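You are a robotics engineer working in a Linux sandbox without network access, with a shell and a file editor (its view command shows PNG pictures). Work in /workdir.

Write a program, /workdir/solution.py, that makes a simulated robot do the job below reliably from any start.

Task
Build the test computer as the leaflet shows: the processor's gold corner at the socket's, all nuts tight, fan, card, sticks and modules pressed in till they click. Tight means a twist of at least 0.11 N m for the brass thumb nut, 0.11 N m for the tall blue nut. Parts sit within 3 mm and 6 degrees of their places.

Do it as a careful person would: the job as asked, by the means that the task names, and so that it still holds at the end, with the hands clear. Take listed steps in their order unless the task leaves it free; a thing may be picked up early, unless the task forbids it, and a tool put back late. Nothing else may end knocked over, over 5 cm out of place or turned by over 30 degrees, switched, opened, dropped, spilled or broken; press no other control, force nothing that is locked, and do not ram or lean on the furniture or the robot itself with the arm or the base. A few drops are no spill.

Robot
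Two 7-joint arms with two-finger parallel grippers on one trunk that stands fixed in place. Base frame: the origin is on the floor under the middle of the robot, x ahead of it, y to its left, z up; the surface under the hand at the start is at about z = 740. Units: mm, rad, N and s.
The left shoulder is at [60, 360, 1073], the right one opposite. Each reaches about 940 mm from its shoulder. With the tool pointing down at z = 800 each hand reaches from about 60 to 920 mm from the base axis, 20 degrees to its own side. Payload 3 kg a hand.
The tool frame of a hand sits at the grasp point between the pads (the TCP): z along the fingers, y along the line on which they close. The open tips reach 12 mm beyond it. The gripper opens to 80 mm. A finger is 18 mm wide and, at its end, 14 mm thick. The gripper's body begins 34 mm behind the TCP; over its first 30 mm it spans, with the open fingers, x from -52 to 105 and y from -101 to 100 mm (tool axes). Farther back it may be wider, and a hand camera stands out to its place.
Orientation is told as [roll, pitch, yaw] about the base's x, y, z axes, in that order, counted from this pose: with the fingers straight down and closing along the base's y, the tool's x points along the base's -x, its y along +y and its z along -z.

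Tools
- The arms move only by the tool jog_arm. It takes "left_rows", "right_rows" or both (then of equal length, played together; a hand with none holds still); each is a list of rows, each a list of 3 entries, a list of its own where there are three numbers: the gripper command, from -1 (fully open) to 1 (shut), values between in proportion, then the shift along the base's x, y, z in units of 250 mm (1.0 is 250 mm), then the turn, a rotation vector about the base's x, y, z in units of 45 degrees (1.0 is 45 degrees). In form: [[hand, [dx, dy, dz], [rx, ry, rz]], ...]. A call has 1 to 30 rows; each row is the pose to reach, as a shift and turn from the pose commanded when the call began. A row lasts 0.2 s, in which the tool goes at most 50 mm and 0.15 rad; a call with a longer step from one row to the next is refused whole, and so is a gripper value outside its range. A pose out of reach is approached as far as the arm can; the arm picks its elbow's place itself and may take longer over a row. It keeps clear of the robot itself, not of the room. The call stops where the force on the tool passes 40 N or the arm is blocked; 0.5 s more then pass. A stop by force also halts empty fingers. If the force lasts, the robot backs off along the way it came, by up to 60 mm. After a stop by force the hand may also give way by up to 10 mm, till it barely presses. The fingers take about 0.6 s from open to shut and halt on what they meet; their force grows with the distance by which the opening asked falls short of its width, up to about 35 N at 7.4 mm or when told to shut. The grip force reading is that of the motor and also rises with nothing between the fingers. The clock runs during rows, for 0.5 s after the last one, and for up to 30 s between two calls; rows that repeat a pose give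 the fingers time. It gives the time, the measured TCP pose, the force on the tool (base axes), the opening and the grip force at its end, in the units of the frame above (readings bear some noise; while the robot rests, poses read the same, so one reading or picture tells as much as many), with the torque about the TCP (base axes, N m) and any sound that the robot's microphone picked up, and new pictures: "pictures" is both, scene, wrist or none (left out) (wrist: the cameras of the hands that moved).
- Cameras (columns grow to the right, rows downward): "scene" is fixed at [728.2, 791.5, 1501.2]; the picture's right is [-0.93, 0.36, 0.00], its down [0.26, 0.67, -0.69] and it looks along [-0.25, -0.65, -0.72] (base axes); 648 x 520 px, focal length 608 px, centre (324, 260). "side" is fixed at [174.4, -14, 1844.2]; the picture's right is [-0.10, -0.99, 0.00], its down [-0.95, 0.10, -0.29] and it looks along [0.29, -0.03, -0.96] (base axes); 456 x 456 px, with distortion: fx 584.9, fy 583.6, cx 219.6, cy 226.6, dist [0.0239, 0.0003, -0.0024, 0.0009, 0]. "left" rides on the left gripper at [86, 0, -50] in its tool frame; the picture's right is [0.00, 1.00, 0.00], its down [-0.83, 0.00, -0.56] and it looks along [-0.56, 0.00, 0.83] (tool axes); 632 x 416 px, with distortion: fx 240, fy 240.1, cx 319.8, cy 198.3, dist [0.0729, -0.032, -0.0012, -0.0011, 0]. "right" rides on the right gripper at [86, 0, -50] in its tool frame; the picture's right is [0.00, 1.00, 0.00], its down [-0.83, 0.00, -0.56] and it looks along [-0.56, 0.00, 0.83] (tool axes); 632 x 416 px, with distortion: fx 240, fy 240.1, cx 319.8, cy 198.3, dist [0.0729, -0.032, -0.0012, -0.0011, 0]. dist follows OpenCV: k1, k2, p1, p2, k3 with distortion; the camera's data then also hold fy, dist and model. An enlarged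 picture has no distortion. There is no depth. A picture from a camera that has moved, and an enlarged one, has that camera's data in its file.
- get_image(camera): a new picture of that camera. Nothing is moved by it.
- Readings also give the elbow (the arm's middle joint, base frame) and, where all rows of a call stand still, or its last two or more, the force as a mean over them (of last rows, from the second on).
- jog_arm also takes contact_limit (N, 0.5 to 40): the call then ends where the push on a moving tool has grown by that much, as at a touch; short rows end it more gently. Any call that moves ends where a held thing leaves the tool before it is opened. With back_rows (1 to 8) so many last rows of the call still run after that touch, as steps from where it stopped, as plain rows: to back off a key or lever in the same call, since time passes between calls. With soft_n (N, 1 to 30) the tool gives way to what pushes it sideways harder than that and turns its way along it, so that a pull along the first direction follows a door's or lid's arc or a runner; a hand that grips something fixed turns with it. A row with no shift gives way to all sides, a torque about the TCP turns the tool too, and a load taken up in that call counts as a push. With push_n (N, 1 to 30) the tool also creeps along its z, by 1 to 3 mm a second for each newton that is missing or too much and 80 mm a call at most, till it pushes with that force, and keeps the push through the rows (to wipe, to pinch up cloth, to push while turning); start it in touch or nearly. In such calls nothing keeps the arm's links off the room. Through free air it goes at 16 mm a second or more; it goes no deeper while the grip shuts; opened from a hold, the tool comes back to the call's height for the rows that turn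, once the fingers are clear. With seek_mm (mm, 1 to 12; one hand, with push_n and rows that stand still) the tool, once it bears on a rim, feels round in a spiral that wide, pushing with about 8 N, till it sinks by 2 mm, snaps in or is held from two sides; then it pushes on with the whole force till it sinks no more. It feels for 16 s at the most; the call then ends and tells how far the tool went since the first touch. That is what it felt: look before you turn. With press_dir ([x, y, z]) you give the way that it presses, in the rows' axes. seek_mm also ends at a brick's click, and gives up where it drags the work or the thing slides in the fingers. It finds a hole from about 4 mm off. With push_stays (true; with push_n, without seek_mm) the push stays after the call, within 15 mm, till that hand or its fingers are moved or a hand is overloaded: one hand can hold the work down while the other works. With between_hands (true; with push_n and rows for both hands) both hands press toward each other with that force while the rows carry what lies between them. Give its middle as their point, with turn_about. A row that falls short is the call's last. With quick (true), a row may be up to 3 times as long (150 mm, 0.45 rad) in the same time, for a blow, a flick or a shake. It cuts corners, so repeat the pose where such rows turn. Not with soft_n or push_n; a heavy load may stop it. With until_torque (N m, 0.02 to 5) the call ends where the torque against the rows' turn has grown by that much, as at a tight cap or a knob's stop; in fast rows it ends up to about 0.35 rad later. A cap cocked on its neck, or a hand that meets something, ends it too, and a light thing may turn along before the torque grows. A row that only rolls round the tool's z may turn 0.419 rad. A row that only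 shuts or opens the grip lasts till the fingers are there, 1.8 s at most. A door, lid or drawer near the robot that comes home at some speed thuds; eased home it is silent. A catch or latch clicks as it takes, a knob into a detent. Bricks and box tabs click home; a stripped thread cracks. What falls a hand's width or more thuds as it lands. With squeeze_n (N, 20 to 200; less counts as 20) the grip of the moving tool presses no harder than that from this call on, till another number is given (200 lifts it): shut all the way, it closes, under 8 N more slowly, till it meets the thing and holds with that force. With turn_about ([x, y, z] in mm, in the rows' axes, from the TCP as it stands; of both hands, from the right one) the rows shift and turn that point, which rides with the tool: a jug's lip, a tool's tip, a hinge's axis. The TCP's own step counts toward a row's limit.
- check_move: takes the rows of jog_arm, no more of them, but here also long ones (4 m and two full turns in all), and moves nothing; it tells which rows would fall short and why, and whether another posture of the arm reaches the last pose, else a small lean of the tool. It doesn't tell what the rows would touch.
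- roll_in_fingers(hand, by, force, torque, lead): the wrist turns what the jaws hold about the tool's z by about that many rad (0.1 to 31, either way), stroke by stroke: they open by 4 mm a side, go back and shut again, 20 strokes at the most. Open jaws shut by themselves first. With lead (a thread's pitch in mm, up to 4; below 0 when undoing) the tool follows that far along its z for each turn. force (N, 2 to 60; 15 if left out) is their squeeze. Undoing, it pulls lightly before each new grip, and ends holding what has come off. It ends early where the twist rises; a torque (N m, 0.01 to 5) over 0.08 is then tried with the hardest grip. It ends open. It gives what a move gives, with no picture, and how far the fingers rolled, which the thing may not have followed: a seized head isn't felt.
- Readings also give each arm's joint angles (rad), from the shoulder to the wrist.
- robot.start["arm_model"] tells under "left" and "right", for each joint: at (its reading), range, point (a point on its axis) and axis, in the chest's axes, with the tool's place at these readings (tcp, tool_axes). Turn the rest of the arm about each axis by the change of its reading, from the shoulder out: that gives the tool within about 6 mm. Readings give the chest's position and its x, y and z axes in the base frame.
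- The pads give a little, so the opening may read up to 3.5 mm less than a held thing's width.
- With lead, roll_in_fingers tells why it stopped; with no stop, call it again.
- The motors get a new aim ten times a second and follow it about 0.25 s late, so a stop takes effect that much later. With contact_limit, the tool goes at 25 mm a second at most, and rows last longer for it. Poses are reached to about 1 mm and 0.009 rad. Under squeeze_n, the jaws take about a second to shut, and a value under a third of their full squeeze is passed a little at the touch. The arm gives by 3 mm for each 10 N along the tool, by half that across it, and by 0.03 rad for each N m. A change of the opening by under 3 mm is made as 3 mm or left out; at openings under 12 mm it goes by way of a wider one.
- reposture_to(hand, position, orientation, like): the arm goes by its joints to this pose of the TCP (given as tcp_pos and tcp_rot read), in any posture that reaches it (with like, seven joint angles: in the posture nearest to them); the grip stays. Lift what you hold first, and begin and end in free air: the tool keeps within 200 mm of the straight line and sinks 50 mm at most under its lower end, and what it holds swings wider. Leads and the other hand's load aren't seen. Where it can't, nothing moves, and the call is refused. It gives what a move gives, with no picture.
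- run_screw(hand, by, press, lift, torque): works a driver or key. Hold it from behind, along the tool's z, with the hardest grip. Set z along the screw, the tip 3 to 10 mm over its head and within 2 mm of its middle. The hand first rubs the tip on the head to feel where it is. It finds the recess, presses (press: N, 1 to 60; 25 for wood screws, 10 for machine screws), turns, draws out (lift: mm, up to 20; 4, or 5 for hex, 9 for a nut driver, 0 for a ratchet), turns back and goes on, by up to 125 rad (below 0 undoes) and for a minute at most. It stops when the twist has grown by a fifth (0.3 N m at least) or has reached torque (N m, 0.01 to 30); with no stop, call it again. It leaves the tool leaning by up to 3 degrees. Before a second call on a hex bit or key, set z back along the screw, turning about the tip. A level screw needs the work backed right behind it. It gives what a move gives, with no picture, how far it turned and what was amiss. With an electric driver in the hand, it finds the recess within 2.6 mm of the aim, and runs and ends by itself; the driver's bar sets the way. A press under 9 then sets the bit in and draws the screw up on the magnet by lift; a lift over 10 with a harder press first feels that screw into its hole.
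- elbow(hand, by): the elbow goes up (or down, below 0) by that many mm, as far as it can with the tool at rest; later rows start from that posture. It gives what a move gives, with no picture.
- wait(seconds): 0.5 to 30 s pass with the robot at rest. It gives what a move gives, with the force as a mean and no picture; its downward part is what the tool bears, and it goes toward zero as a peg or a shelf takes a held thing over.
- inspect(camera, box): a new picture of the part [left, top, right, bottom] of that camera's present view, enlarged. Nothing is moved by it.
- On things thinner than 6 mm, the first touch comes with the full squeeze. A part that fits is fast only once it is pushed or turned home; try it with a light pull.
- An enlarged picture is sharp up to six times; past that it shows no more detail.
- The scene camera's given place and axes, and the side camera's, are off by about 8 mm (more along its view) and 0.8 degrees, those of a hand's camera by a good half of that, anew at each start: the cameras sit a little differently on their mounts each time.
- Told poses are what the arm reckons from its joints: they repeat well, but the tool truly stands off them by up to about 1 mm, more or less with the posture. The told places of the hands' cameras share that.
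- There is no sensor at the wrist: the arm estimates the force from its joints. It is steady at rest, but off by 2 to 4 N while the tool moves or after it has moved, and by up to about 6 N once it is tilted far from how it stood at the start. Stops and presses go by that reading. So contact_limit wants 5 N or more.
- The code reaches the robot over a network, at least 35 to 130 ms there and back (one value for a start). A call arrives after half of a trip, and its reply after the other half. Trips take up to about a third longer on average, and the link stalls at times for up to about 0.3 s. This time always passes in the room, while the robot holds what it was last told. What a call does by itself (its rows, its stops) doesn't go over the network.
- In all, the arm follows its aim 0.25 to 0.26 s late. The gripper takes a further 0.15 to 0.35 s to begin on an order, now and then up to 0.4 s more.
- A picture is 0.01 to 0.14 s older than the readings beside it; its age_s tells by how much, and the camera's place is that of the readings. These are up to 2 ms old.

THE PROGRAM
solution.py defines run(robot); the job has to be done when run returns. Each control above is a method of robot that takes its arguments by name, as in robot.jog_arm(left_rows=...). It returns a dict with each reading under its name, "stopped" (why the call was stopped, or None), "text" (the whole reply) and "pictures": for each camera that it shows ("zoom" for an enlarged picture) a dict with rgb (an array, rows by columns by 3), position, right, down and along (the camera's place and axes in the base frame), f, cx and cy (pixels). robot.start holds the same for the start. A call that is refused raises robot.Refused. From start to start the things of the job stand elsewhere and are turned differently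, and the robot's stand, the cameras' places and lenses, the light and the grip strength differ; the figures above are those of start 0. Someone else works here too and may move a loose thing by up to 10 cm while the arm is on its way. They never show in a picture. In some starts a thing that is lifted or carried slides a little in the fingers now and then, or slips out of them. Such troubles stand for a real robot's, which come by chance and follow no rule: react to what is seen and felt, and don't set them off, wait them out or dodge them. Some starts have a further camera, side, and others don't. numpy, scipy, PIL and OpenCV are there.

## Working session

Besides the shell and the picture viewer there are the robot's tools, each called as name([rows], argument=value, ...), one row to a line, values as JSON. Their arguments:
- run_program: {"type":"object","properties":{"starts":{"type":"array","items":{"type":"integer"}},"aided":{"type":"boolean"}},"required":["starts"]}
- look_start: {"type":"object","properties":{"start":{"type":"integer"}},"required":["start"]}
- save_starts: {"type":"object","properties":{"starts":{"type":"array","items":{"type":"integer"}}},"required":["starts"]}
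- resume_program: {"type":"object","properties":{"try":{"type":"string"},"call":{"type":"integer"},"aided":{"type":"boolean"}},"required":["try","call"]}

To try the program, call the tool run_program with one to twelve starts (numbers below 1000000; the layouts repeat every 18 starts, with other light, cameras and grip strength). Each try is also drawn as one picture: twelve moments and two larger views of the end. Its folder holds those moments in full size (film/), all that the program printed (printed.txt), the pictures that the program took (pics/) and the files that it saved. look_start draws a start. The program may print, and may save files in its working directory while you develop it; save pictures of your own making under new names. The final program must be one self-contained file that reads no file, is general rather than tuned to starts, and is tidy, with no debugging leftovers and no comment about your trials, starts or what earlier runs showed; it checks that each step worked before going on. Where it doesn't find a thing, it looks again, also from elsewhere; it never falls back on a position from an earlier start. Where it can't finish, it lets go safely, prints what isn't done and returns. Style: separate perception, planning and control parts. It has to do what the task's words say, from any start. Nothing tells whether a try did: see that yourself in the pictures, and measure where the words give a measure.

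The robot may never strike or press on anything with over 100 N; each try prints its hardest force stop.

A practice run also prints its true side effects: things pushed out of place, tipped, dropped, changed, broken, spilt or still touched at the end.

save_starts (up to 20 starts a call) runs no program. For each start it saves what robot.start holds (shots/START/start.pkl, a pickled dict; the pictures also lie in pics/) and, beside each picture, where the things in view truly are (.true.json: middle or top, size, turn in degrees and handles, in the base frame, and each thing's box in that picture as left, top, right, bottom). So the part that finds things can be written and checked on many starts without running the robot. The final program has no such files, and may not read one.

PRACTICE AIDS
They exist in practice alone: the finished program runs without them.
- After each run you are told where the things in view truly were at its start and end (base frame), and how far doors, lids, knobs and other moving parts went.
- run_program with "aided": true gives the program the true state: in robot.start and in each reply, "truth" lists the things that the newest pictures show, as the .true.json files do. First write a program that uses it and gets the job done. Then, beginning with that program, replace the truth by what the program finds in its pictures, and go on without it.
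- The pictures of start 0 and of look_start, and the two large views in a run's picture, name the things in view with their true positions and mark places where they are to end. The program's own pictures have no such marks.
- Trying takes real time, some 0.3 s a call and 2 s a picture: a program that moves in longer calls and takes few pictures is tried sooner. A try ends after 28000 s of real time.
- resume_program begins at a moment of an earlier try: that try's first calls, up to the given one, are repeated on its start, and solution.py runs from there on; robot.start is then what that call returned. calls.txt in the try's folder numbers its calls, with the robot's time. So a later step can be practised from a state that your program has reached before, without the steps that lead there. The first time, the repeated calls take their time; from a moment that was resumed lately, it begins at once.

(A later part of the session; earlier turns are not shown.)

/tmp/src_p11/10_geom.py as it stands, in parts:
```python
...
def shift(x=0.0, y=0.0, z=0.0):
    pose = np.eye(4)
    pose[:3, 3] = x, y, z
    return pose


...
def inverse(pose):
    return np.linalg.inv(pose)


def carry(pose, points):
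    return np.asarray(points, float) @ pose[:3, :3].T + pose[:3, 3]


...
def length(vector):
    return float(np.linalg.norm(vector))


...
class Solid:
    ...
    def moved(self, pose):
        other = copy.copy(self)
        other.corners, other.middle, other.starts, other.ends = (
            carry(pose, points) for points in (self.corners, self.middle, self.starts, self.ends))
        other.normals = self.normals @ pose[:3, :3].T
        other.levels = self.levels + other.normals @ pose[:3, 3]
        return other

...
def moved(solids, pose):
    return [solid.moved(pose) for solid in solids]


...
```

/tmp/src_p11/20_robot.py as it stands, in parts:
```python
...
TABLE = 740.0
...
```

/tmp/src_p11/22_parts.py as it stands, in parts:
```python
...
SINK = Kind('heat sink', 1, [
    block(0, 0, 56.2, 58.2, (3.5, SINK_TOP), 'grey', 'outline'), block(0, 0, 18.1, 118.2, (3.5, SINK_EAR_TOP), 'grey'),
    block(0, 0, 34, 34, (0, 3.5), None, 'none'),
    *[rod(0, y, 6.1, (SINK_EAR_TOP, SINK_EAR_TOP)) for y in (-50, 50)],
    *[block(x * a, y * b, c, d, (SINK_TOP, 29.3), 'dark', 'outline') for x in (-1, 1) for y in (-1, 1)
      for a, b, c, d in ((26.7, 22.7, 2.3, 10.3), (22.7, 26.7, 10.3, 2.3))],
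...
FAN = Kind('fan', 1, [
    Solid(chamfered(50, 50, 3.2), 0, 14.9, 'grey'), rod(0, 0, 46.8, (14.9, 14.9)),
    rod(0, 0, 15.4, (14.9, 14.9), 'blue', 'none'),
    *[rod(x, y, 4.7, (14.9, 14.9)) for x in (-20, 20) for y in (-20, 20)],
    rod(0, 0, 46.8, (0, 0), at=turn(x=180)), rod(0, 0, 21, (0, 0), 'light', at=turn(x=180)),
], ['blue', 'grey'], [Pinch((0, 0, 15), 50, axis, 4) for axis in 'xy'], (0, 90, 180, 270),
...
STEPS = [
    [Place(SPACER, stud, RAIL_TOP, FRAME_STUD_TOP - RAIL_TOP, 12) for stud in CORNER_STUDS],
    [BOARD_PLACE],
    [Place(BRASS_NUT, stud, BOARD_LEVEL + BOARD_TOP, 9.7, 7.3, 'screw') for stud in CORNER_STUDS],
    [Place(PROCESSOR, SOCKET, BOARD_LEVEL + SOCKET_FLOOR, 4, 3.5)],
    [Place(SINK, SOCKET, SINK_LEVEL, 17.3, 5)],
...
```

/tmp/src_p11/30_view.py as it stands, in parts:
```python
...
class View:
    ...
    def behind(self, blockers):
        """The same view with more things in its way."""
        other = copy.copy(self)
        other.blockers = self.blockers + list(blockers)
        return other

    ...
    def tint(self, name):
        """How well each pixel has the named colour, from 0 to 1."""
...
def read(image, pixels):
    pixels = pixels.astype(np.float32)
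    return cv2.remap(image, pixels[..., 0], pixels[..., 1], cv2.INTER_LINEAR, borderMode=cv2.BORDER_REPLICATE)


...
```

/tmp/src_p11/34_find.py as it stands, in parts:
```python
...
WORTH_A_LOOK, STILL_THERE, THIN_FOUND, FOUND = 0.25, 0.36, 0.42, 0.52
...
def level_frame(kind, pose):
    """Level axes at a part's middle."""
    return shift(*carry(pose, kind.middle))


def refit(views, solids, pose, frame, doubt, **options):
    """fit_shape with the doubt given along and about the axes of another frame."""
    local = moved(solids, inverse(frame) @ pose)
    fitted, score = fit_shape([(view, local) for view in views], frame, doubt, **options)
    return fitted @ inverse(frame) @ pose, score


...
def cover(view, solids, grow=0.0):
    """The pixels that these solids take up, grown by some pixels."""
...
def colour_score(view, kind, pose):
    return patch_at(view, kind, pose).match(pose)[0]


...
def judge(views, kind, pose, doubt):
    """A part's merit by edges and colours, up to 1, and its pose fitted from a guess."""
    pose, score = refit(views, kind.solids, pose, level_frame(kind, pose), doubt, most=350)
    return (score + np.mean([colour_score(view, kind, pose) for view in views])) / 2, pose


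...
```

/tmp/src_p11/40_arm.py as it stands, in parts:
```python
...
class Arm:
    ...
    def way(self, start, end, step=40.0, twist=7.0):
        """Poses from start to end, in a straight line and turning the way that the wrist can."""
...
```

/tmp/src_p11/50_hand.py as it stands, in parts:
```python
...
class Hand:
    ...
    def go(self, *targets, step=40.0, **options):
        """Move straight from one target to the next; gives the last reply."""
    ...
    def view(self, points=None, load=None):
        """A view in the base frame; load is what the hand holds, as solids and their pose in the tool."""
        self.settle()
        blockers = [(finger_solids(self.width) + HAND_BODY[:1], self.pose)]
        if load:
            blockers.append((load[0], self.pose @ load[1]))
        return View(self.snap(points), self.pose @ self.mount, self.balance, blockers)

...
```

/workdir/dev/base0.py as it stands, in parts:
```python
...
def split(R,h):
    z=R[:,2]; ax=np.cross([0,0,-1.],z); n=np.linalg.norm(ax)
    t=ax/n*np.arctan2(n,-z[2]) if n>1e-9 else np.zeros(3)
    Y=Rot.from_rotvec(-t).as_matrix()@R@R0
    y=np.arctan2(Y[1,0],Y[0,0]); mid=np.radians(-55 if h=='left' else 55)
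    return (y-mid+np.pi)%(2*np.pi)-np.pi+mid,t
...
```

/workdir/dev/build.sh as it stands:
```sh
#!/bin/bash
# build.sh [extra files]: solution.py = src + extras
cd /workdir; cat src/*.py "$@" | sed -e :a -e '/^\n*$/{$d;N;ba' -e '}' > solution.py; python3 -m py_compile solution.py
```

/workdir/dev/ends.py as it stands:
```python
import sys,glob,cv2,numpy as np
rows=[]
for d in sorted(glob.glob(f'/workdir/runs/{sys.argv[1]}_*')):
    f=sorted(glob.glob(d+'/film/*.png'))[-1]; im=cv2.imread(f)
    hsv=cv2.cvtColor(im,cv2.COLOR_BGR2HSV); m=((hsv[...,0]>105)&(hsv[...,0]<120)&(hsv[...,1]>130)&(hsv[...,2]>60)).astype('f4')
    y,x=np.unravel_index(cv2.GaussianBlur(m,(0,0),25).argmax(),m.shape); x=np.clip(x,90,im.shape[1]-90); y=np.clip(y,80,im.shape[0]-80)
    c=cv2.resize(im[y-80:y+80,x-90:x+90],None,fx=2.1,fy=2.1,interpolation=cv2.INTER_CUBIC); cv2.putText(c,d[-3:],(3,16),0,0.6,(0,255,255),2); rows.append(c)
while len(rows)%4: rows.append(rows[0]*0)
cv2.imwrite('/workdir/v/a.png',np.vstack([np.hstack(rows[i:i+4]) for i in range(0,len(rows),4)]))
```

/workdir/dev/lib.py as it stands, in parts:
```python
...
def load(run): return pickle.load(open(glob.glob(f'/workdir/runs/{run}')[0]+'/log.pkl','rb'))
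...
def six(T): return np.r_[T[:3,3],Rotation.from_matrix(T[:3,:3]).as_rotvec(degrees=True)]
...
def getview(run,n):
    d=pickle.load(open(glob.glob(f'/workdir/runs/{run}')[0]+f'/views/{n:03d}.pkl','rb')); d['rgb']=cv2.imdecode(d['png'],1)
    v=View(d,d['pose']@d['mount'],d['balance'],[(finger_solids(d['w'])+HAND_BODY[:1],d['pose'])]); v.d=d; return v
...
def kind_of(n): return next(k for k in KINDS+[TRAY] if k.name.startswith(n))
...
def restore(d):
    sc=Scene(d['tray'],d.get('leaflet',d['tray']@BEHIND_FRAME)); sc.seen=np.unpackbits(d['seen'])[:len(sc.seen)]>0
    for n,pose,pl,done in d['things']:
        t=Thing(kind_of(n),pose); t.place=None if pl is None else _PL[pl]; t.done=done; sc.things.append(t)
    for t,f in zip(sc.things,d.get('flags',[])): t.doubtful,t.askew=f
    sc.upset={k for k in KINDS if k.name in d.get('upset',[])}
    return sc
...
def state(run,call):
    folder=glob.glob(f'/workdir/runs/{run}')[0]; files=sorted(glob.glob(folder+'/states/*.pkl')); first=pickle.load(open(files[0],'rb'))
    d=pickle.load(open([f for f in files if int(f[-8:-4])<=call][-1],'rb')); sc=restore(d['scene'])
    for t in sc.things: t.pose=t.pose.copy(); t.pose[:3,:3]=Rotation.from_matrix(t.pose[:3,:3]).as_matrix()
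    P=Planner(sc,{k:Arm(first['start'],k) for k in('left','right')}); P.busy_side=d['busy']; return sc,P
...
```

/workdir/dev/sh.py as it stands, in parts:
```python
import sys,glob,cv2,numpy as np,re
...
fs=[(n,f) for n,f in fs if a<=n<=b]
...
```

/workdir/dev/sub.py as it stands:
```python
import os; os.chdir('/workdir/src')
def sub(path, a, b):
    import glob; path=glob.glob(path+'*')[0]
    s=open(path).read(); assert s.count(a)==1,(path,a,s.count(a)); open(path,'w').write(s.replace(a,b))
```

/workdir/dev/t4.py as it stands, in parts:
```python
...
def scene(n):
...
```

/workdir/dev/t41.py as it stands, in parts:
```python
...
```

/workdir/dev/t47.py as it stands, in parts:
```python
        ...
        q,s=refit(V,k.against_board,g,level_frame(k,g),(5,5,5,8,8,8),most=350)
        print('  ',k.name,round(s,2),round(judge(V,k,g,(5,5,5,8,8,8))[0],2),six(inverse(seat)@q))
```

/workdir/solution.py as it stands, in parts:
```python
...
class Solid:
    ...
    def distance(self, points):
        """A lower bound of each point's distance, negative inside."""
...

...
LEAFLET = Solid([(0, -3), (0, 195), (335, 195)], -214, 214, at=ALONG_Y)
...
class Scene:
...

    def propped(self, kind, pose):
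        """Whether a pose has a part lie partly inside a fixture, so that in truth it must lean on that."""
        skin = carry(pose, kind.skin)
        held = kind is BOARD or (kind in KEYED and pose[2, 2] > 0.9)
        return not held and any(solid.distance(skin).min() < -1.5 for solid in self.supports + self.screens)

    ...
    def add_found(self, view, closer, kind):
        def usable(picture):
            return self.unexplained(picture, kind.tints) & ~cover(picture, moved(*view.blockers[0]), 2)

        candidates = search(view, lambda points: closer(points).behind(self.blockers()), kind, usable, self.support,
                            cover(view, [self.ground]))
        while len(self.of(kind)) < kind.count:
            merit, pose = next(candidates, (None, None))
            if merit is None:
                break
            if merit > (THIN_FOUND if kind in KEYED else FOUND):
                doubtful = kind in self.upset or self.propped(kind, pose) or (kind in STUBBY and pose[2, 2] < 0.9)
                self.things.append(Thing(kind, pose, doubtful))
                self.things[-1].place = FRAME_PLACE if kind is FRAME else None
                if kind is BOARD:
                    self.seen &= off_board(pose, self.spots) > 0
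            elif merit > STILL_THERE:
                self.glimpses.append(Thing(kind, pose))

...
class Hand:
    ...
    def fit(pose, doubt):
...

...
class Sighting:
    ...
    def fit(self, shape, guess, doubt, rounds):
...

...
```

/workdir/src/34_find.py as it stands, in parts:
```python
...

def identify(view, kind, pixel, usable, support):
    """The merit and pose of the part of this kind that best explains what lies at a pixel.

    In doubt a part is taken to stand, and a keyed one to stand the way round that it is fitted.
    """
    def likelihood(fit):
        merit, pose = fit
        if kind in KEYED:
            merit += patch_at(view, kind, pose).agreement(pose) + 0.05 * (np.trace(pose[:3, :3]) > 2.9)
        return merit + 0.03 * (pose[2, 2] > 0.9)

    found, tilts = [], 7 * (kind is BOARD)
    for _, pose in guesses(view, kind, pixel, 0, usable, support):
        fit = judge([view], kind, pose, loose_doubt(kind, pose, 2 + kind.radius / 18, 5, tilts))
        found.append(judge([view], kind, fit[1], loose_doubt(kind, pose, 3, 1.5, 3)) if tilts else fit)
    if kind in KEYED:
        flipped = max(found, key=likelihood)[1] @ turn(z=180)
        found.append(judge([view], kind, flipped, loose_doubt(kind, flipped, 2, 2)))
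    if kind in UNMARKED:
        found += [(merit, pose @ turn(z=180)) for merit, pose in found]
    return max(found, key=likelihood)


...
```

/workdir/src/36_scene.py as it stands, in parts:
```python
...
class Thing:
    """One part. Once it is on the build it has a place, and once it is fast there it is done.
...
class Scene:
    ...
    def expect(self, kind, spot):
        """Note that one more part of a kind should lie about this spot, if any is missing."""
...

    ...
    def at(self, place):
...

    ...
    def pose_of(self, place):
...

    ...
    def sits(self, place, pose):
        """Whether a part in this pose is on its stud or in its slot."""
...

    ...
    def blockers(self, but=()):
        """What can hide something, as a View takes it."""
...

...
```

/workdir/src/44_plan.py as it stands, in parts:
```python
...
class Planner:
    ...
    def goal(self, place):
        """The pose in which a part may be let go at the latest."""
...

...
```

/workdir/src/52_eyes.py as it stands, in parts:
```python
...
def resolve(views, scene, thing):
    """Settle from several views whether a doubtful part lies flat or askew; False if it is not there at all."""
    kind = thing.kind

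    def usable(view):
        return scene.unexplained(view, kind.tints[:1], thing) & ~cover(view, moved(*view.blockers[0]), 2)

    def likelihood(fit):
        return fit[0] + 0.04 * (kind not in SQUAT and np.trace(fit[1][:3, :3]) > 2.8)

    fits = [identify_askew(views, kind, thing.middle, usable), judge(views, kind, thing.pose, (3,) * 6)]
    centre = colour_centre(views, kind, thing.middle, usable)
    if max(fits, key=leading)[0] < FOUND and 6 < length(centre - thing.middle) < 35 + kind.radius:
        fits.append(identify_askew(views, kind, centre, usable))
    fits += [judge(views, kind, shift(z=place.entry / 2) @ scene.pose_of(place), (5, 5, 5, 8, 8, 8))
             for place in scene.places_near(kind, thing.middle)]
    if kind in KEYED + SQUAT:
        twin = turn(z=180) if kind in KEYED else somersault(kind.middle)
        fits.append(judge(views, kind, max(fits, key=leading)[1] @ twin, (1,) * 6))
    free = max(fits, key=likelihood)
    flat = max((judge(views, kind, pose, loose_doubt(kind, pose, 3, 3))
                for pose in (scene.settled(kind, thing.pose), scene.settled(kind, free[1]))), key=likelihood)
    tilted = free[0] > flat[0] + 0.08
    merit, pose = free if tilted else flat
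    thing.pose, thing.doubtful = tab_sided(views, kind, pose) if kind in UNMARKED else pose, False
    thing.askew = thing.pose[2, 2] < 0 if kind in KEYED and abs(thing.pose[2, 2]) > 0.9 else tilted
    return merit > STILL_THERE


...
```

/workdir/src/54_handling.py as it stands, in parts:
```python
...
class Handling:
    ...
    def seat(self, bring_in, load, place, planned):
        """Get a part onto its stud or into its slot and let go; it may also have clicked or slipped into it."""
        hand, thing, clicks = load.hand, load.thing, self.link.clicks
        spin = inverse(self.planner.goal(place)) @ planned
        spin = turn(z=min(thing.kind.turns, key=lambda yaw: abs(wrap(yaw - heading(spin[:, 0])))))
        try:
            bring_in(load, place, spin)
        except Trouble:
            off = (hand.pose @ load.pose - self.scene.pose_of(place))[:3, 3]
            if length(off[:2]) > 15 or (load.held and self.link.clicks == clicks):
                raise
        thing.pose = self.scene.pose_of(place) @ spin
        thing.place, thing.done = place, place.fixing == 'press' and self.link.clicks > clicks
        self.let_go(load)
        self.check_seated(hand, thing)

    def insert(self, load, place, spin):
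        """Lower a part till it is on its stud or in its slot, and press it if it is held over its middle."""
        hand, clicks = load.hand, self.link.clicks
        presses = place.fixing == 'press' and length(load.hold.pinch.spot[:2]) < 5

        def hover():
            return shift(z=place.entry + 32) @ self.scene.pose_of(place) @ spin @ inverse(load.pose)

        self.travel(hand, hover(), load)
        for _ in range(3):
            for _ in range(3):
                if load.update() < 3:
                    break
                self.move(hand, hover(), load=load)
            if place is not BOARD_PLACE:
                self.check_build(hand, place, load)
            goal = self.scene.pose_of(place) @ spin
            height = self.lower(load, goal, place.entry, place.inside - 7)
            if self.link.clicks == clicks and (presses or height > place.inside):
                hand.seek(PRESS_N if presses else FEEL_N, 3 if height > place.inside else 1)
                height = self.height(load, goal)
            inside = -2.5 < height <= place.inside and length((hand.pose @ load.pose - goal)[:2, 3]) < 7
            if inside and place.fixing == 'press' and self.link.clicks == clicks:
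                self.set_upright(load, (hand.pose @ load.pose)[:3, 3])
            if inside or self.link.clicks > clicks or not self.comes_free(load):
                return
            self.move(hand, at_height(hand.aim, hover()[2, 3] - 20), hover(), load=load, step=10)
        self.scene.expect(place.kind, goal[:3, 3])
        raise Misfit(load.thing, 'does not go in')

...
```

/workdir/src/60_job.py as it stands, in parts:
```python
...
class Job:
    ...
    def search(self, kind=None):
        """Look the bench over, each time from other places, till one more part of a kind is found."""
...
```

```bash
cd /workdir; ls -d runs/*/views | tail -40 | tr '\n' ' '; cat > dev/t48.py <<'E'
exec(open('/workdir/dev/lib.py').read())
runs=[f.split('/')[-2] for f in sorted(glob.glob('/workdir/runs/*/end.pkl'))][-16:-2]
place=STEPS[6][0]
for R in runs:
    ns=[int(m[1]) for l in open(f'/workdir/runs/{R}/log.txt') for m in [re.search(r'seated v(\d+) fan',l)] if m]
    if not ns: continue
    v=getview(R,ns[-1]); sc=restore(v.d['state']); th=sc.at(place)
    V=[v.behind(sc.blockers([th]))]; seat=sc.pose_of(place); g=shift(z=place.entry/2)@seat
    q,s=refit(V,FAN.against_board,g,level_frame(FAN,g),(5,5,5,8,8,8),most=350)
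    m,p=judge(V,FAN,g,(5,5,5,8,8,8))
    print(R,round(s,2),round(colour_score(V[0],FAN,q),2),six(inverse(seat)@q),'judge',round(m,2),six(inverse(seat)@p))
E
python3 dev/t48.py
```

```text
runs/036_start213/views runs/036_start215/views runs/038_start227/views runs/038_start228/views runs/038_start229/views runs/038_start230/views runs/038_start231/views runs/038_start232/views runs/038_start233/views runs/038_start234/views runs/038_start235/views runs/038_start236/views runs/038_start237/views runs/038_start238/views runs/039_start238/views runs/040_start238/views runs/041_start239/views runs/041_start240/views runs/041_start241/views runs/041_start242/views runs/041_start243/views runs/041_start244/views runs/041_start245/views runs/041_start246/views runs/041_start247/views runs/041_start248/views runs/041_start249/views runs/041_start250/views runs/044_start253/views runs/047_start252/views runs/047_start253/views runs/047_start263/views runs/047_start264/views runs/047_start265/views runs/047_start266/views runs/048_start263/views runs/049_start263/views runs/052_start276/views runs/055_start285/views runs/055_start288/views 041_start243 0.8 0.04 [-0.09 -0.34  0.72 -0.14  0.18  0.22] judge 0.26 [-0.09 -0.32  0.7  -0.1   0.19  0.23]
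041_start244 0.81 0.04 [-0.22 -0.24 -0.26 -0.26 -0.22  0.  ] judge 0.29 [-0.23 -0.11 -0.39 -0.12 -0.21  0.02]
041_start245 0.84 0.04 [-0.54 -0.13 -0.06 -0.11 -0.07  0.73] judge 0.3 [-0.56 -0.1  -0.09 -0.07 -0.04  0.75]
041_start246 0.81 0.04 [-0.07 -0.54  0.25 -0.12  0.06 -0.88] judge 0.29 [-0.07 -0.49  0.2  -0.05  0.06 -0.88]
041_start247 0.55 0.02 [-0.62 -2.76  0.65 -3.42 -1.31 -0.89] judge 0.26 [-0.83 -0.98  0.63 -0.02 -0.14 -0.27]
041_start248 0.83 0.04 [-0.15 -0.8   1.24 -0.06 -0.01 -0.19] judge 0.27 [-0.14 -0.72  1.16  0.02 -0.03 -0.2 ]
041_start249 0.81 0.04 [ 0.14 -0.56  1.09 -0.25 -0.29 -0.48] judge 0.26 [ 0.15 -0.43  0.97 -0.12 -0.32 -0.51]
041_start250 0.83 0.04 [ 0.28 -0.18  0.77 -0.14  0.08 -0.33] judge 0.26 [ 0.28 -0.12  0.72 -0.07  0.1  -0.31]
047_start252 0.85 0.04 [-0.63  0.17  0.56  0.02 -0.05 -0.22] judge 0.28 [-0.62  0.08  0.45 -0.08 -0.07 -0.19]
047_start253 0.8 0.04 [-0.36  0.1  -0.22 -0.13  0.21  0.02] judge 0.28 [-0.36  0.2  -0.33 -0.03  0.17 -0.01]
047_start263 0.6 0.04 [-0.01 -4.15  4.46 -2.58 -0.31 -0.24] judge 0.26 [ 0.6  -1.02  0.61 -0.21 -0.05 -0.06]
047_start264 0.58 0.02 [-0.04 -0.74  0.06 -3.6   1.38  0.46] judge 0.26 [ 0.35  0.64  0.69 -0.04  0.06 -0.2 ]
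047_start265 0.85 0.04 [-0.19 -1.4   0.6  -0.23 -0.18 -0.33] judge 0.26 [-0.19 -1.35  0.55 -0.18 -0.2  -0.34]
047_start266 0.82 0.04 [ 0.25 -0.11 -0.39 -0.16  0.3   0.01] judge 0.29 [ 0.26 -0.05 -0.44 -0.1   0.27 -0.02]
```

```bash
cd /workdir; cat > /tmp/e4.py <<'E'
exec(open('/workdir/dev/sub.py').read())
sub('34','''def identify(view, kind, pixel, usable, support):
''','''def judge_on_build(views, kind, pose, doubt):
    """As judge; but a part may be grey on grey there, so its edges will do if it shows its surest colour."""
    merit, pose = judge(views, kind, pose, doubt)
    _, score = refit(views, kind.against_board, pose, level_frame(kind, pose), (1,) * 6, most=350)
    marks = [solid.moved(pose) for solid in kind.solids if solid.tint == kind.tints[0]]
    colours = np.concatenate([[0.0]] + [view.tint(kind.tints[0])[cover(view, marks)] for view in views])
    return max(merit, score * min(0.8, colours.mean())), pose


def identify(view, kind, pixel, usable, support):
''')
sub('52','''    fits += [judge(views, kind, shift(z=place.entry / 2) @ scene.pose_of(place), (5, 5, 5, 8, 8, 8))
''','''    fits += [judge_on_build(views, kind, shift(z=place.entry / 2) @ scene.pose_of(place), (5, 5, 5, 8, 8, 8))
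''')
sub('52','''abs(thing.pose[2, 2]) > 0.9 else tilted
    return merit > STILL_THERE
''','''abs(thing.pose[2, 2]) > 0.9 else tilted
    return merit > STILL_THERE and carry(pose, kind.corners)[:, 2].min() > TABLE - 8
''')
sub('54','''        self.scene.expect(place.kind, goal[:3, 3])
        raise Misfit''','''        raise Misfit''')
sub('54','''        """Get a part onto its stud or into its slot and let go; it may also have clicked or slipped into it."""
''','''        """Get a part onto its stud or into its slot and let go.

        After a trouble it may yet have clicked or slipped into place; if not, a missing part may be in its way.
        """
''')
sub('54','''            if length(off[:2]) > 15 or (load.held and self.link.clicks == clicks):
                raise
''','''            if length(off[:2]) > 15:
                raise
            if load.held and self.link.clicks == clicks:
                self.scene.expect(thing.kind, self.scene.pose_of(place)[:3, 3])
                raise
''')
E
python3 /tmp/e4.py; sed -i 's/m,p=judge(V,FAN/m,p=judge_on_build(V,FAN/' dev/t48.py; sed -i 's/round(judge(V,k/round(judge_on_build(V,k/' dev/t47.py; python3 dev/t48.py | cut -d']' -f2 | cut -c1-12 | tr '\n' ' '; python3 dev/t47.py | cut -c1-40
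cat > dev/t49.py <<'E'
exec(open('/workdir/dev/lib.py').read())
R='055_start288'; sc,P=state(R,874)
for k,place in ((SINK,STEPS[4][0]),(FAN,STEPS[6][0])):
    th=Thing(k,sc.pose_of(place)); V=[getview(R,n).behind(sc.blockers()) for n in (236,237,238)]
    print(k.name,resolve(V,sc,th),six(inverse(sc.pose_of(place))@th.pose),sc.sits(place,th.pose)); th.place=place; sc.things.append(th)
E
python3 dev/t49.py
```

```text
 judge 0.64   judge 0.64   judge 0.67   judge 0.65   judge 0.65   judge 0.66   judge 0.65   judge 0.66   judge 0.68   judge 0.64   judge 0.66   judge 0.63   judge 0.68   judge 0.66  (236, 237, 238) ['examine', 'examine', '
   heat sink 0.67 0.54 [ 1.09 -0.66  0.4
   blue nut 0.05 0.03 [ 0.2  -2.04  8.43
   blue nut 0.05 0.02 [ 2.63 -0.7   6.26
   fan 0.6 0.15 [-2.92  2.64 -3.42  7.08
   memory stick 0.03 0.02 [ 0.55 -0.35  
   memory stick 0.04 0.02 [-0.58  1.21  
   red module 0.03 0.01 [-0.35 -0.84  2.
   purple module 0.02 0.01 [-0.22  1.71 
   yellow module 0.18 0.07 [ 0.56 -0.67 
(227, 228, 229) ['examine', 'examine', '
   processor 0.62 0.63 [ 1.54  0.2   0.5
   heat sink 0.2 0.17 [ 6.47  2.3  10.48
   blue nut 0.04 0.02 [-1.02 -2.52  3.3 
   blue nut 0.05 0.02 [0.91 1.56 4.84 2.
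   fan 0.23 0.17 [ 1.44 -4.27  4.54  4.6
   memory stick 0.03 0.01 [ 0.37 -0.34  
(108, 109, 110) ['examine', 'examine', '
   brass nut 0.5 0.68 [-0.86  0.11  6.12
heat sink True [ 1.02 -0.68  0.42 -0.28 -0.93  0.25] True
fan False [  1.23   4.72 -33.39  -0.06  -0.86   0.19] False
```

```bash
cd /workdir; cat runs/053_start287/printed.txt | cut -c1-200; ls runs/053_start287/pics | grep png | cut -d_ -f1 | sort -n | tail -130 | tr '\n' ' '; python3 dev/ends.py 053
```

```text
Trouble: the brass nut slipped out of the fingers.
Trouble: the heat sink slipped out of the fingers.
Trouble: no fan can be brought to its place.
Trouble: no fan can be brought to its place.
Trouble: the memory stick slipped out of the fingers.
The computer is built.
580 581 582 585 588 591 598 605 614 626 627 628 631 634 640 644 649 654 655 656 662 666 671 675 676 677 683 686 687 688 723 724 725 729 735 739 746 749 754 758 759 760 766 769 770 771 805 806 807 811 814 818 823 824 825 826 830 833 839 843 844 845 846 850 851 852 856 859 862 865 871 875 876 877 886 889 890 897 900 905 909 910 911 918 921 922 930 933 938 944 945 946 949 952 955 958 963 967 968 969 976 979 980 987 990 997 1001 1002 1003 1010 1013 1018 1022 1023 1024 1031 1034 1039 1043 1044 1045 1052 1055 1061 1066 1075 1079 1080 1081 1088 
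```

View /workdir/v/a.png

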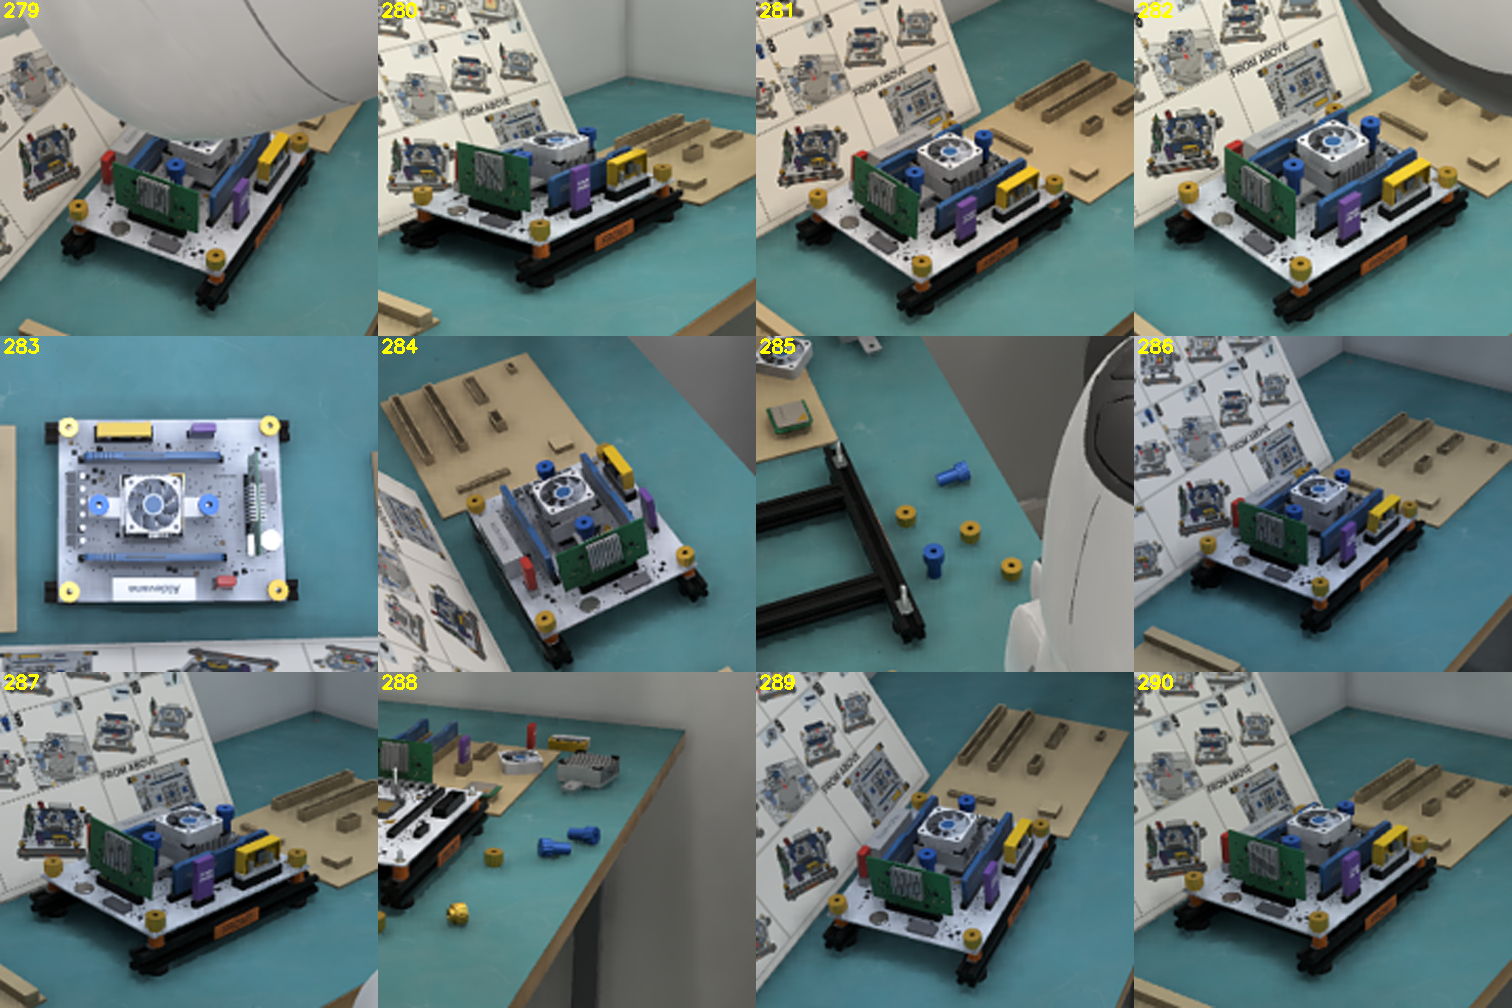

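```bash
cd /workdir; python3 dev/sh.py 053_start287 805 846 6 b; echo '{}' > dev/cfg.json; dev/build.sh; python3 dev/lint.py; awk 'length>120' solution.py | wc -l; diff <(cat /tmp/src_p11/*.py) <(cat src/*.py)
```

```text
17
UNUSED def run 3047
UNUSED arg edges_from eye
SIGNATURE .update 2072
0
928a929,937
> def judge_on_build(views, kind, pose, doubt):
>     """As judge; but a part may be grey on grey there, so its edges will do if it shows its surest colour."""
>     merit, pose = judge(views, kind, pose, doubt)
>     _, score = refit(views, kind.against_board, pose, level_frame(kind, pose), (1,) * 6, most=350)
>     marks = [solid.moved(pose) for solid in kind.solids if solid.tint == kind.tints[0]]
>     colours = np.concatenate([[0.0]] + [view.tint(kind.tints[0])[cover(view, marks)] for view in views])
>     return max(merit, score * min(0.8, colours.mean())), pose
> 
> 
1074a1084,1088
> def off_board(board_pose, points):
>     """How far points lie outside the mainboard's ground plan."""
>     return BOARD.bodies[0].distance(carry(inverse(board_pose), points) * (1, 1, 0))
> 
> 
1101,1102c1115,1116
<         """Note that one more part of a kind should lie about this spot."""
<         self.leads.append(Lead(kind, spot, len(self.of(kind)) + 1))
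---
>         """Note that one more part of a kind should lie about this spot, if any is missing."""
>         self.leads.append(Lead(kind, spot, min(kind.count, len(self.of(kind)) + 1)))
1120,1123c1134,1137
<     def places_near(self, thing):
<         """The empty places of a part's kind that lie about where the part is."""
<         return [place for places in STEPS for place in places if place.kind is thing.kind and not self.at(place)
<                 and length(self.pose_of(place)[:2, 3] - thing.middle[:2]) < thing.kind.radius]
---
>     def places_near(self, kind, spot):
>         """The empty places of a kind that lie about a spot."""
>         return [place for places in STEPS for place in places if place.kind is kind and not self.at(place)
>                 and length(self.pose_of(place)[:2, 3] - spot[:2]) < kind.radius]
1134c1148
<         return BOARD.bodies[0].distance(carry(inverse(self.base.pose), thing.middle) * (1, 1, 0)) < 1
---
>         return off_board(self.base.pose, thing.middle) < 1
1174d1187
<         local = carry(inverse(board_pose), self.spots) * (1, 1, 0)
1176c1189
<         return self.spots[~self.seen & beside & (BOARD.bodies[0].distance(local) < margin)]
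---
>         return self.spots[~self.seen & beside & (off_board(board_pose, self.spots) < margin)]
1222a1236,1237
>                 if kind is BOARD:
>                     self.seen &= off_board(pose, self.spots) > 1
1661c1676
<                     and BOARD.bodies[0].distance(carry(inverse(pose), others) * (1, 1, 0)).min() > 14):
---
>                     and off_board(pose, others).min() > 14):
2244,2245c2259,2260
<     fits += [judge(views, kind, shift(z=place.entry / 2) @ scene.pose_of(place), (5, 5, 5, 8, 8, 8))
<              for place in scene.places_near(thing)]
---
>     fits += [judge_on_build(views, kind, shift(z=place.entry / 2) @ scene.pose_of(place), (5, 5, 5, 8, 8, 8))
>              for place in scene.places_near(kind, thing.middle)]
2256c2271
<     return merit > STILL_THERE
---
>     return merit > STILL_THERE and carry(pose, kind.corners)[:, 2].min() > TABLE - 8
2292,2294c2307,2309
< def measure_seated(hand, scene, thing, highest):
<     """The score of a part in its place and its pose there, up to so high above its seat."""
<     kind, seat = thing.kind, scene.pose_of(thing.place)
---
> def measure_seated(hand, scene, thing, play):
>     """The score of a part in its place and its pose there, at any height and about so far to the side."""
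>     kind, seat, highest = thing.kind, scene.pose_of(thing.place), thing.place.entry + 4
2302c2317
<     fits = [fit(shift(z=height) @ seat, (0.3, 0.3, 3, 0, 0, 0)) for height in np.arange(0, highest + 1, 5)]
---
>     fits = [fit(shift(z=height) @ seat, (play, play, 3, 0, 0, 0)) for height in np.arange(0, highest + 1, 5)]
2477c2492
<         places = self.scene.places_near(load.thing)
---
>         places = self.scene.places_near(load.thing.kind, load.thing.middle)
2634c2649,2652
<         """Get a part onto its stud or into its slot and let go; it may also have clicked or slipped into it."""
---
>         """Get a part onto its stud or into its slot and let go.
> 
>         After a trouble it may yet have clicked or slipped into place; if not, a missing part may be in its way.
>         """
2642c2660,2663
<             if length(off[:2]) > 15 or (load.held and self.link.clicks == clicks):
---
>             if length(off[:2]) > 15:
>                 raise
>             if load.held and self.link.clicks == clicks:
>                 self.scene.expect(thing.kind, self.scene.pose_of(place)[:3, 3])
2707c2728
<             merit, pose = measure_seated(hand, self.scene, thing, place.entry + 4)
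---
>             merit, pose = measure_seated(hand, self.scene, thing, 2.0 if second_look else 0.3)
2980c3001,3004
<         """Look for a missing part about a spot, from several sides."""
---
>         """Look for a missing part about a spot: in the empty places there, and from several sides."""
>         def missing():
>             return len(self.scene.of(lead.kind)) < lead.count
> 
2981a3006,3008
>         for place in self.scene.places_near(lead.kind, spot):
>             if missing() and place is not BOARD_PLACE:
>                 self.look_into(place)
2983c3010
<             if len(self.scene.of(lead.kind)) < lead.count:
---
>             if missing():
2987c3014
<         if len(self.scene.of(lead.kind)) < lead.count:
---
>         if missing():
2988a3016,3023
> 
>     def look_into(self, place):
>         """Examine a place that counts as empty: a part may sit there after all, or be stuck askew."""
>         thing = Thing(place.kind, self.scene.pose_of(place))
>         middle = thing.middle
>         if self.handling.examine(thing) and length((thing.middle - middle)[:2]) < 8:
>             self.scene.things.append(thing)
>             thing.place = place if self.scene.sits(place, thing.pose) else None
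```

View /workdir/v/b.png

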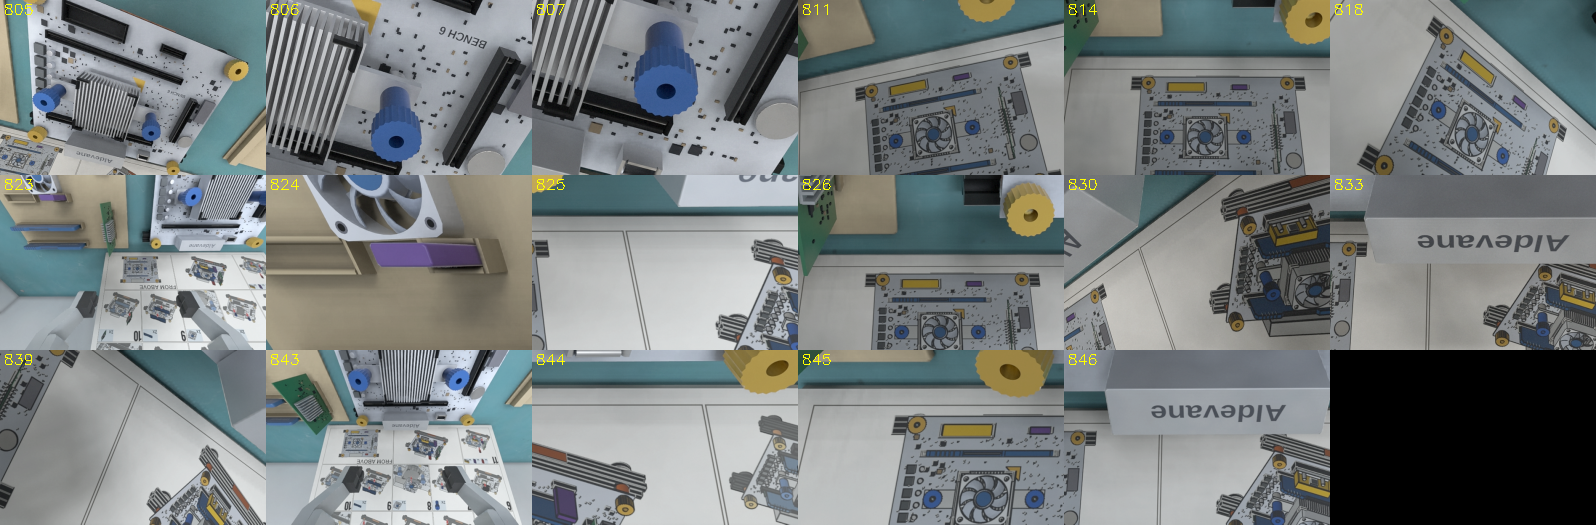

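```bash
cd /workdir; cat > /tmp/e5.py <<'E'
exec(open('/workdir/dev/sub.py').read())
sub('52','merit > STILL_THERE and carry(pose, kind.corners)[:, 2].min() > TABLE - 8','merit > STILL_THERE and scene.admits(kind, pose)')
sub('36','''    def propped(self, kind, pose):
''','''    def admits(self, kind, pose):
        """Whether a part could have a pose at all, which it cannot deep in the bench or in the leaflet's stand."""
        skin = carry(pose, kind.skin)
        return min(skin[:, 2].min() - TABLE, self.leaflet.distance(skin).min()) > -9

    def propped(self, kind, pose):
''')
sub('36','''                            cover(view, [self.ground]))
        while len''','''                            cover(view, [self.ground]))
        candidates = (fit for fit in candidates if self.admits(kind, fit[1]))
        while len''')
E
python3 /tmp/e5.py; cat > dev/t50.py <<'E'
exec(open('/workdir/dev/lib.py').read())
worst={}
for f in sorted(glob.glob('/workdir/runs/0[34]*/states/*.pkl')):
    d=pickle.load(open(f,'rb'))['scene']
    if 'leaflet' not in d: continue
    lf=LEAFLET.moved(d['leaflet'])
    for n,pose,pl,done in d['things']:
        sk=carry(pose,kind_of(n).skin[::5]); v=min(sk[:,2].min()-TABLE,lf.distance(sk).min())
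        key=(f.split('/')[3],n)
        if v<-2.5 and v<worst.get(key,(0,))[0]: worst[key]=(round(v,1),f[-8:],six(pose))
for k,v in worst.items(): print(k,v)
E
timeout 500 python3 dev/t50.py; python3 dev/t41.py | tail -2; python3 dev/t49.py; dev/build.sh; python3 dev/lint.py; awk 'length>120' solution.py | wc -l
```

```text
('030_start181', 'purple module') (np.float64(-7.3), '1176.pkl', array([ 577.18, -144.18,  732.71,    2.09,   -0.37, -178.67]))
('033_start185', 'processor') (np.float64(-5.0), '0034.pkl', array([648.21, -91.26, 752.32,  -3.5 , 152.09,  43.69]))
217 1 154
mainboard left 1.9 (542,333,767 y-11 p4) c0.7 -> (699,251,772 y-0 p8) c0.3 ASIDE [ 0.  32.  15.5] 0
heat sink True [ 1.02 -0.68  0.42 -0.28 -0.93  0.25] True
fan False [  1.23   4.72 -33.39  -0.06  -0.86   0.19] False
UNUSED def run 3053
UNUSED arg edges_from eye
SIGNATURE .update 2078
0
```

```bash
cd /workdir; cat > /tmp/e6.py <<'E'
exec(open('/workdir/dev/sub.py').read())
sub('52','scene.admits(kind, pose)','scene.admits(kind, thing.pose)')
sub('36','return min(skin[:, 2].min() - TABLE, self.leaflet.distance(skin).min()) > -9','return skin[:, 2].min() > TABLE - 13 and self.leaflet.distance(skin).min() > -9')
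E
python3 /tmp/e6.py; echo '{}' > dev/cfg.json; dev/build.sh; python3 dev/lint.py; python3 dev/t49.py; python3 dev/t41.py | tail -1; grep -c "dbg\|open(" solution.py; cp solution.py dev/solution_056.py; cp -r src /tmp/src_p12
```

```text
UNUSED def run 3053
UNUSED arg edges_from eye
SIGNATURE .update 2078
heat sink True [ 1.02 -0.68  0.42 -0.28 -0.93  0.25] True
fan False [  1.23   4.72 -33.39  -0.06  -0.86   0.19] False
mainboard left 1.9 (542,333,767 y-11 p4) c0.7 -> (699,251,772 y-0 p8) c0.3 ASIDE [ 0.  32.  15.5] 0
0
```

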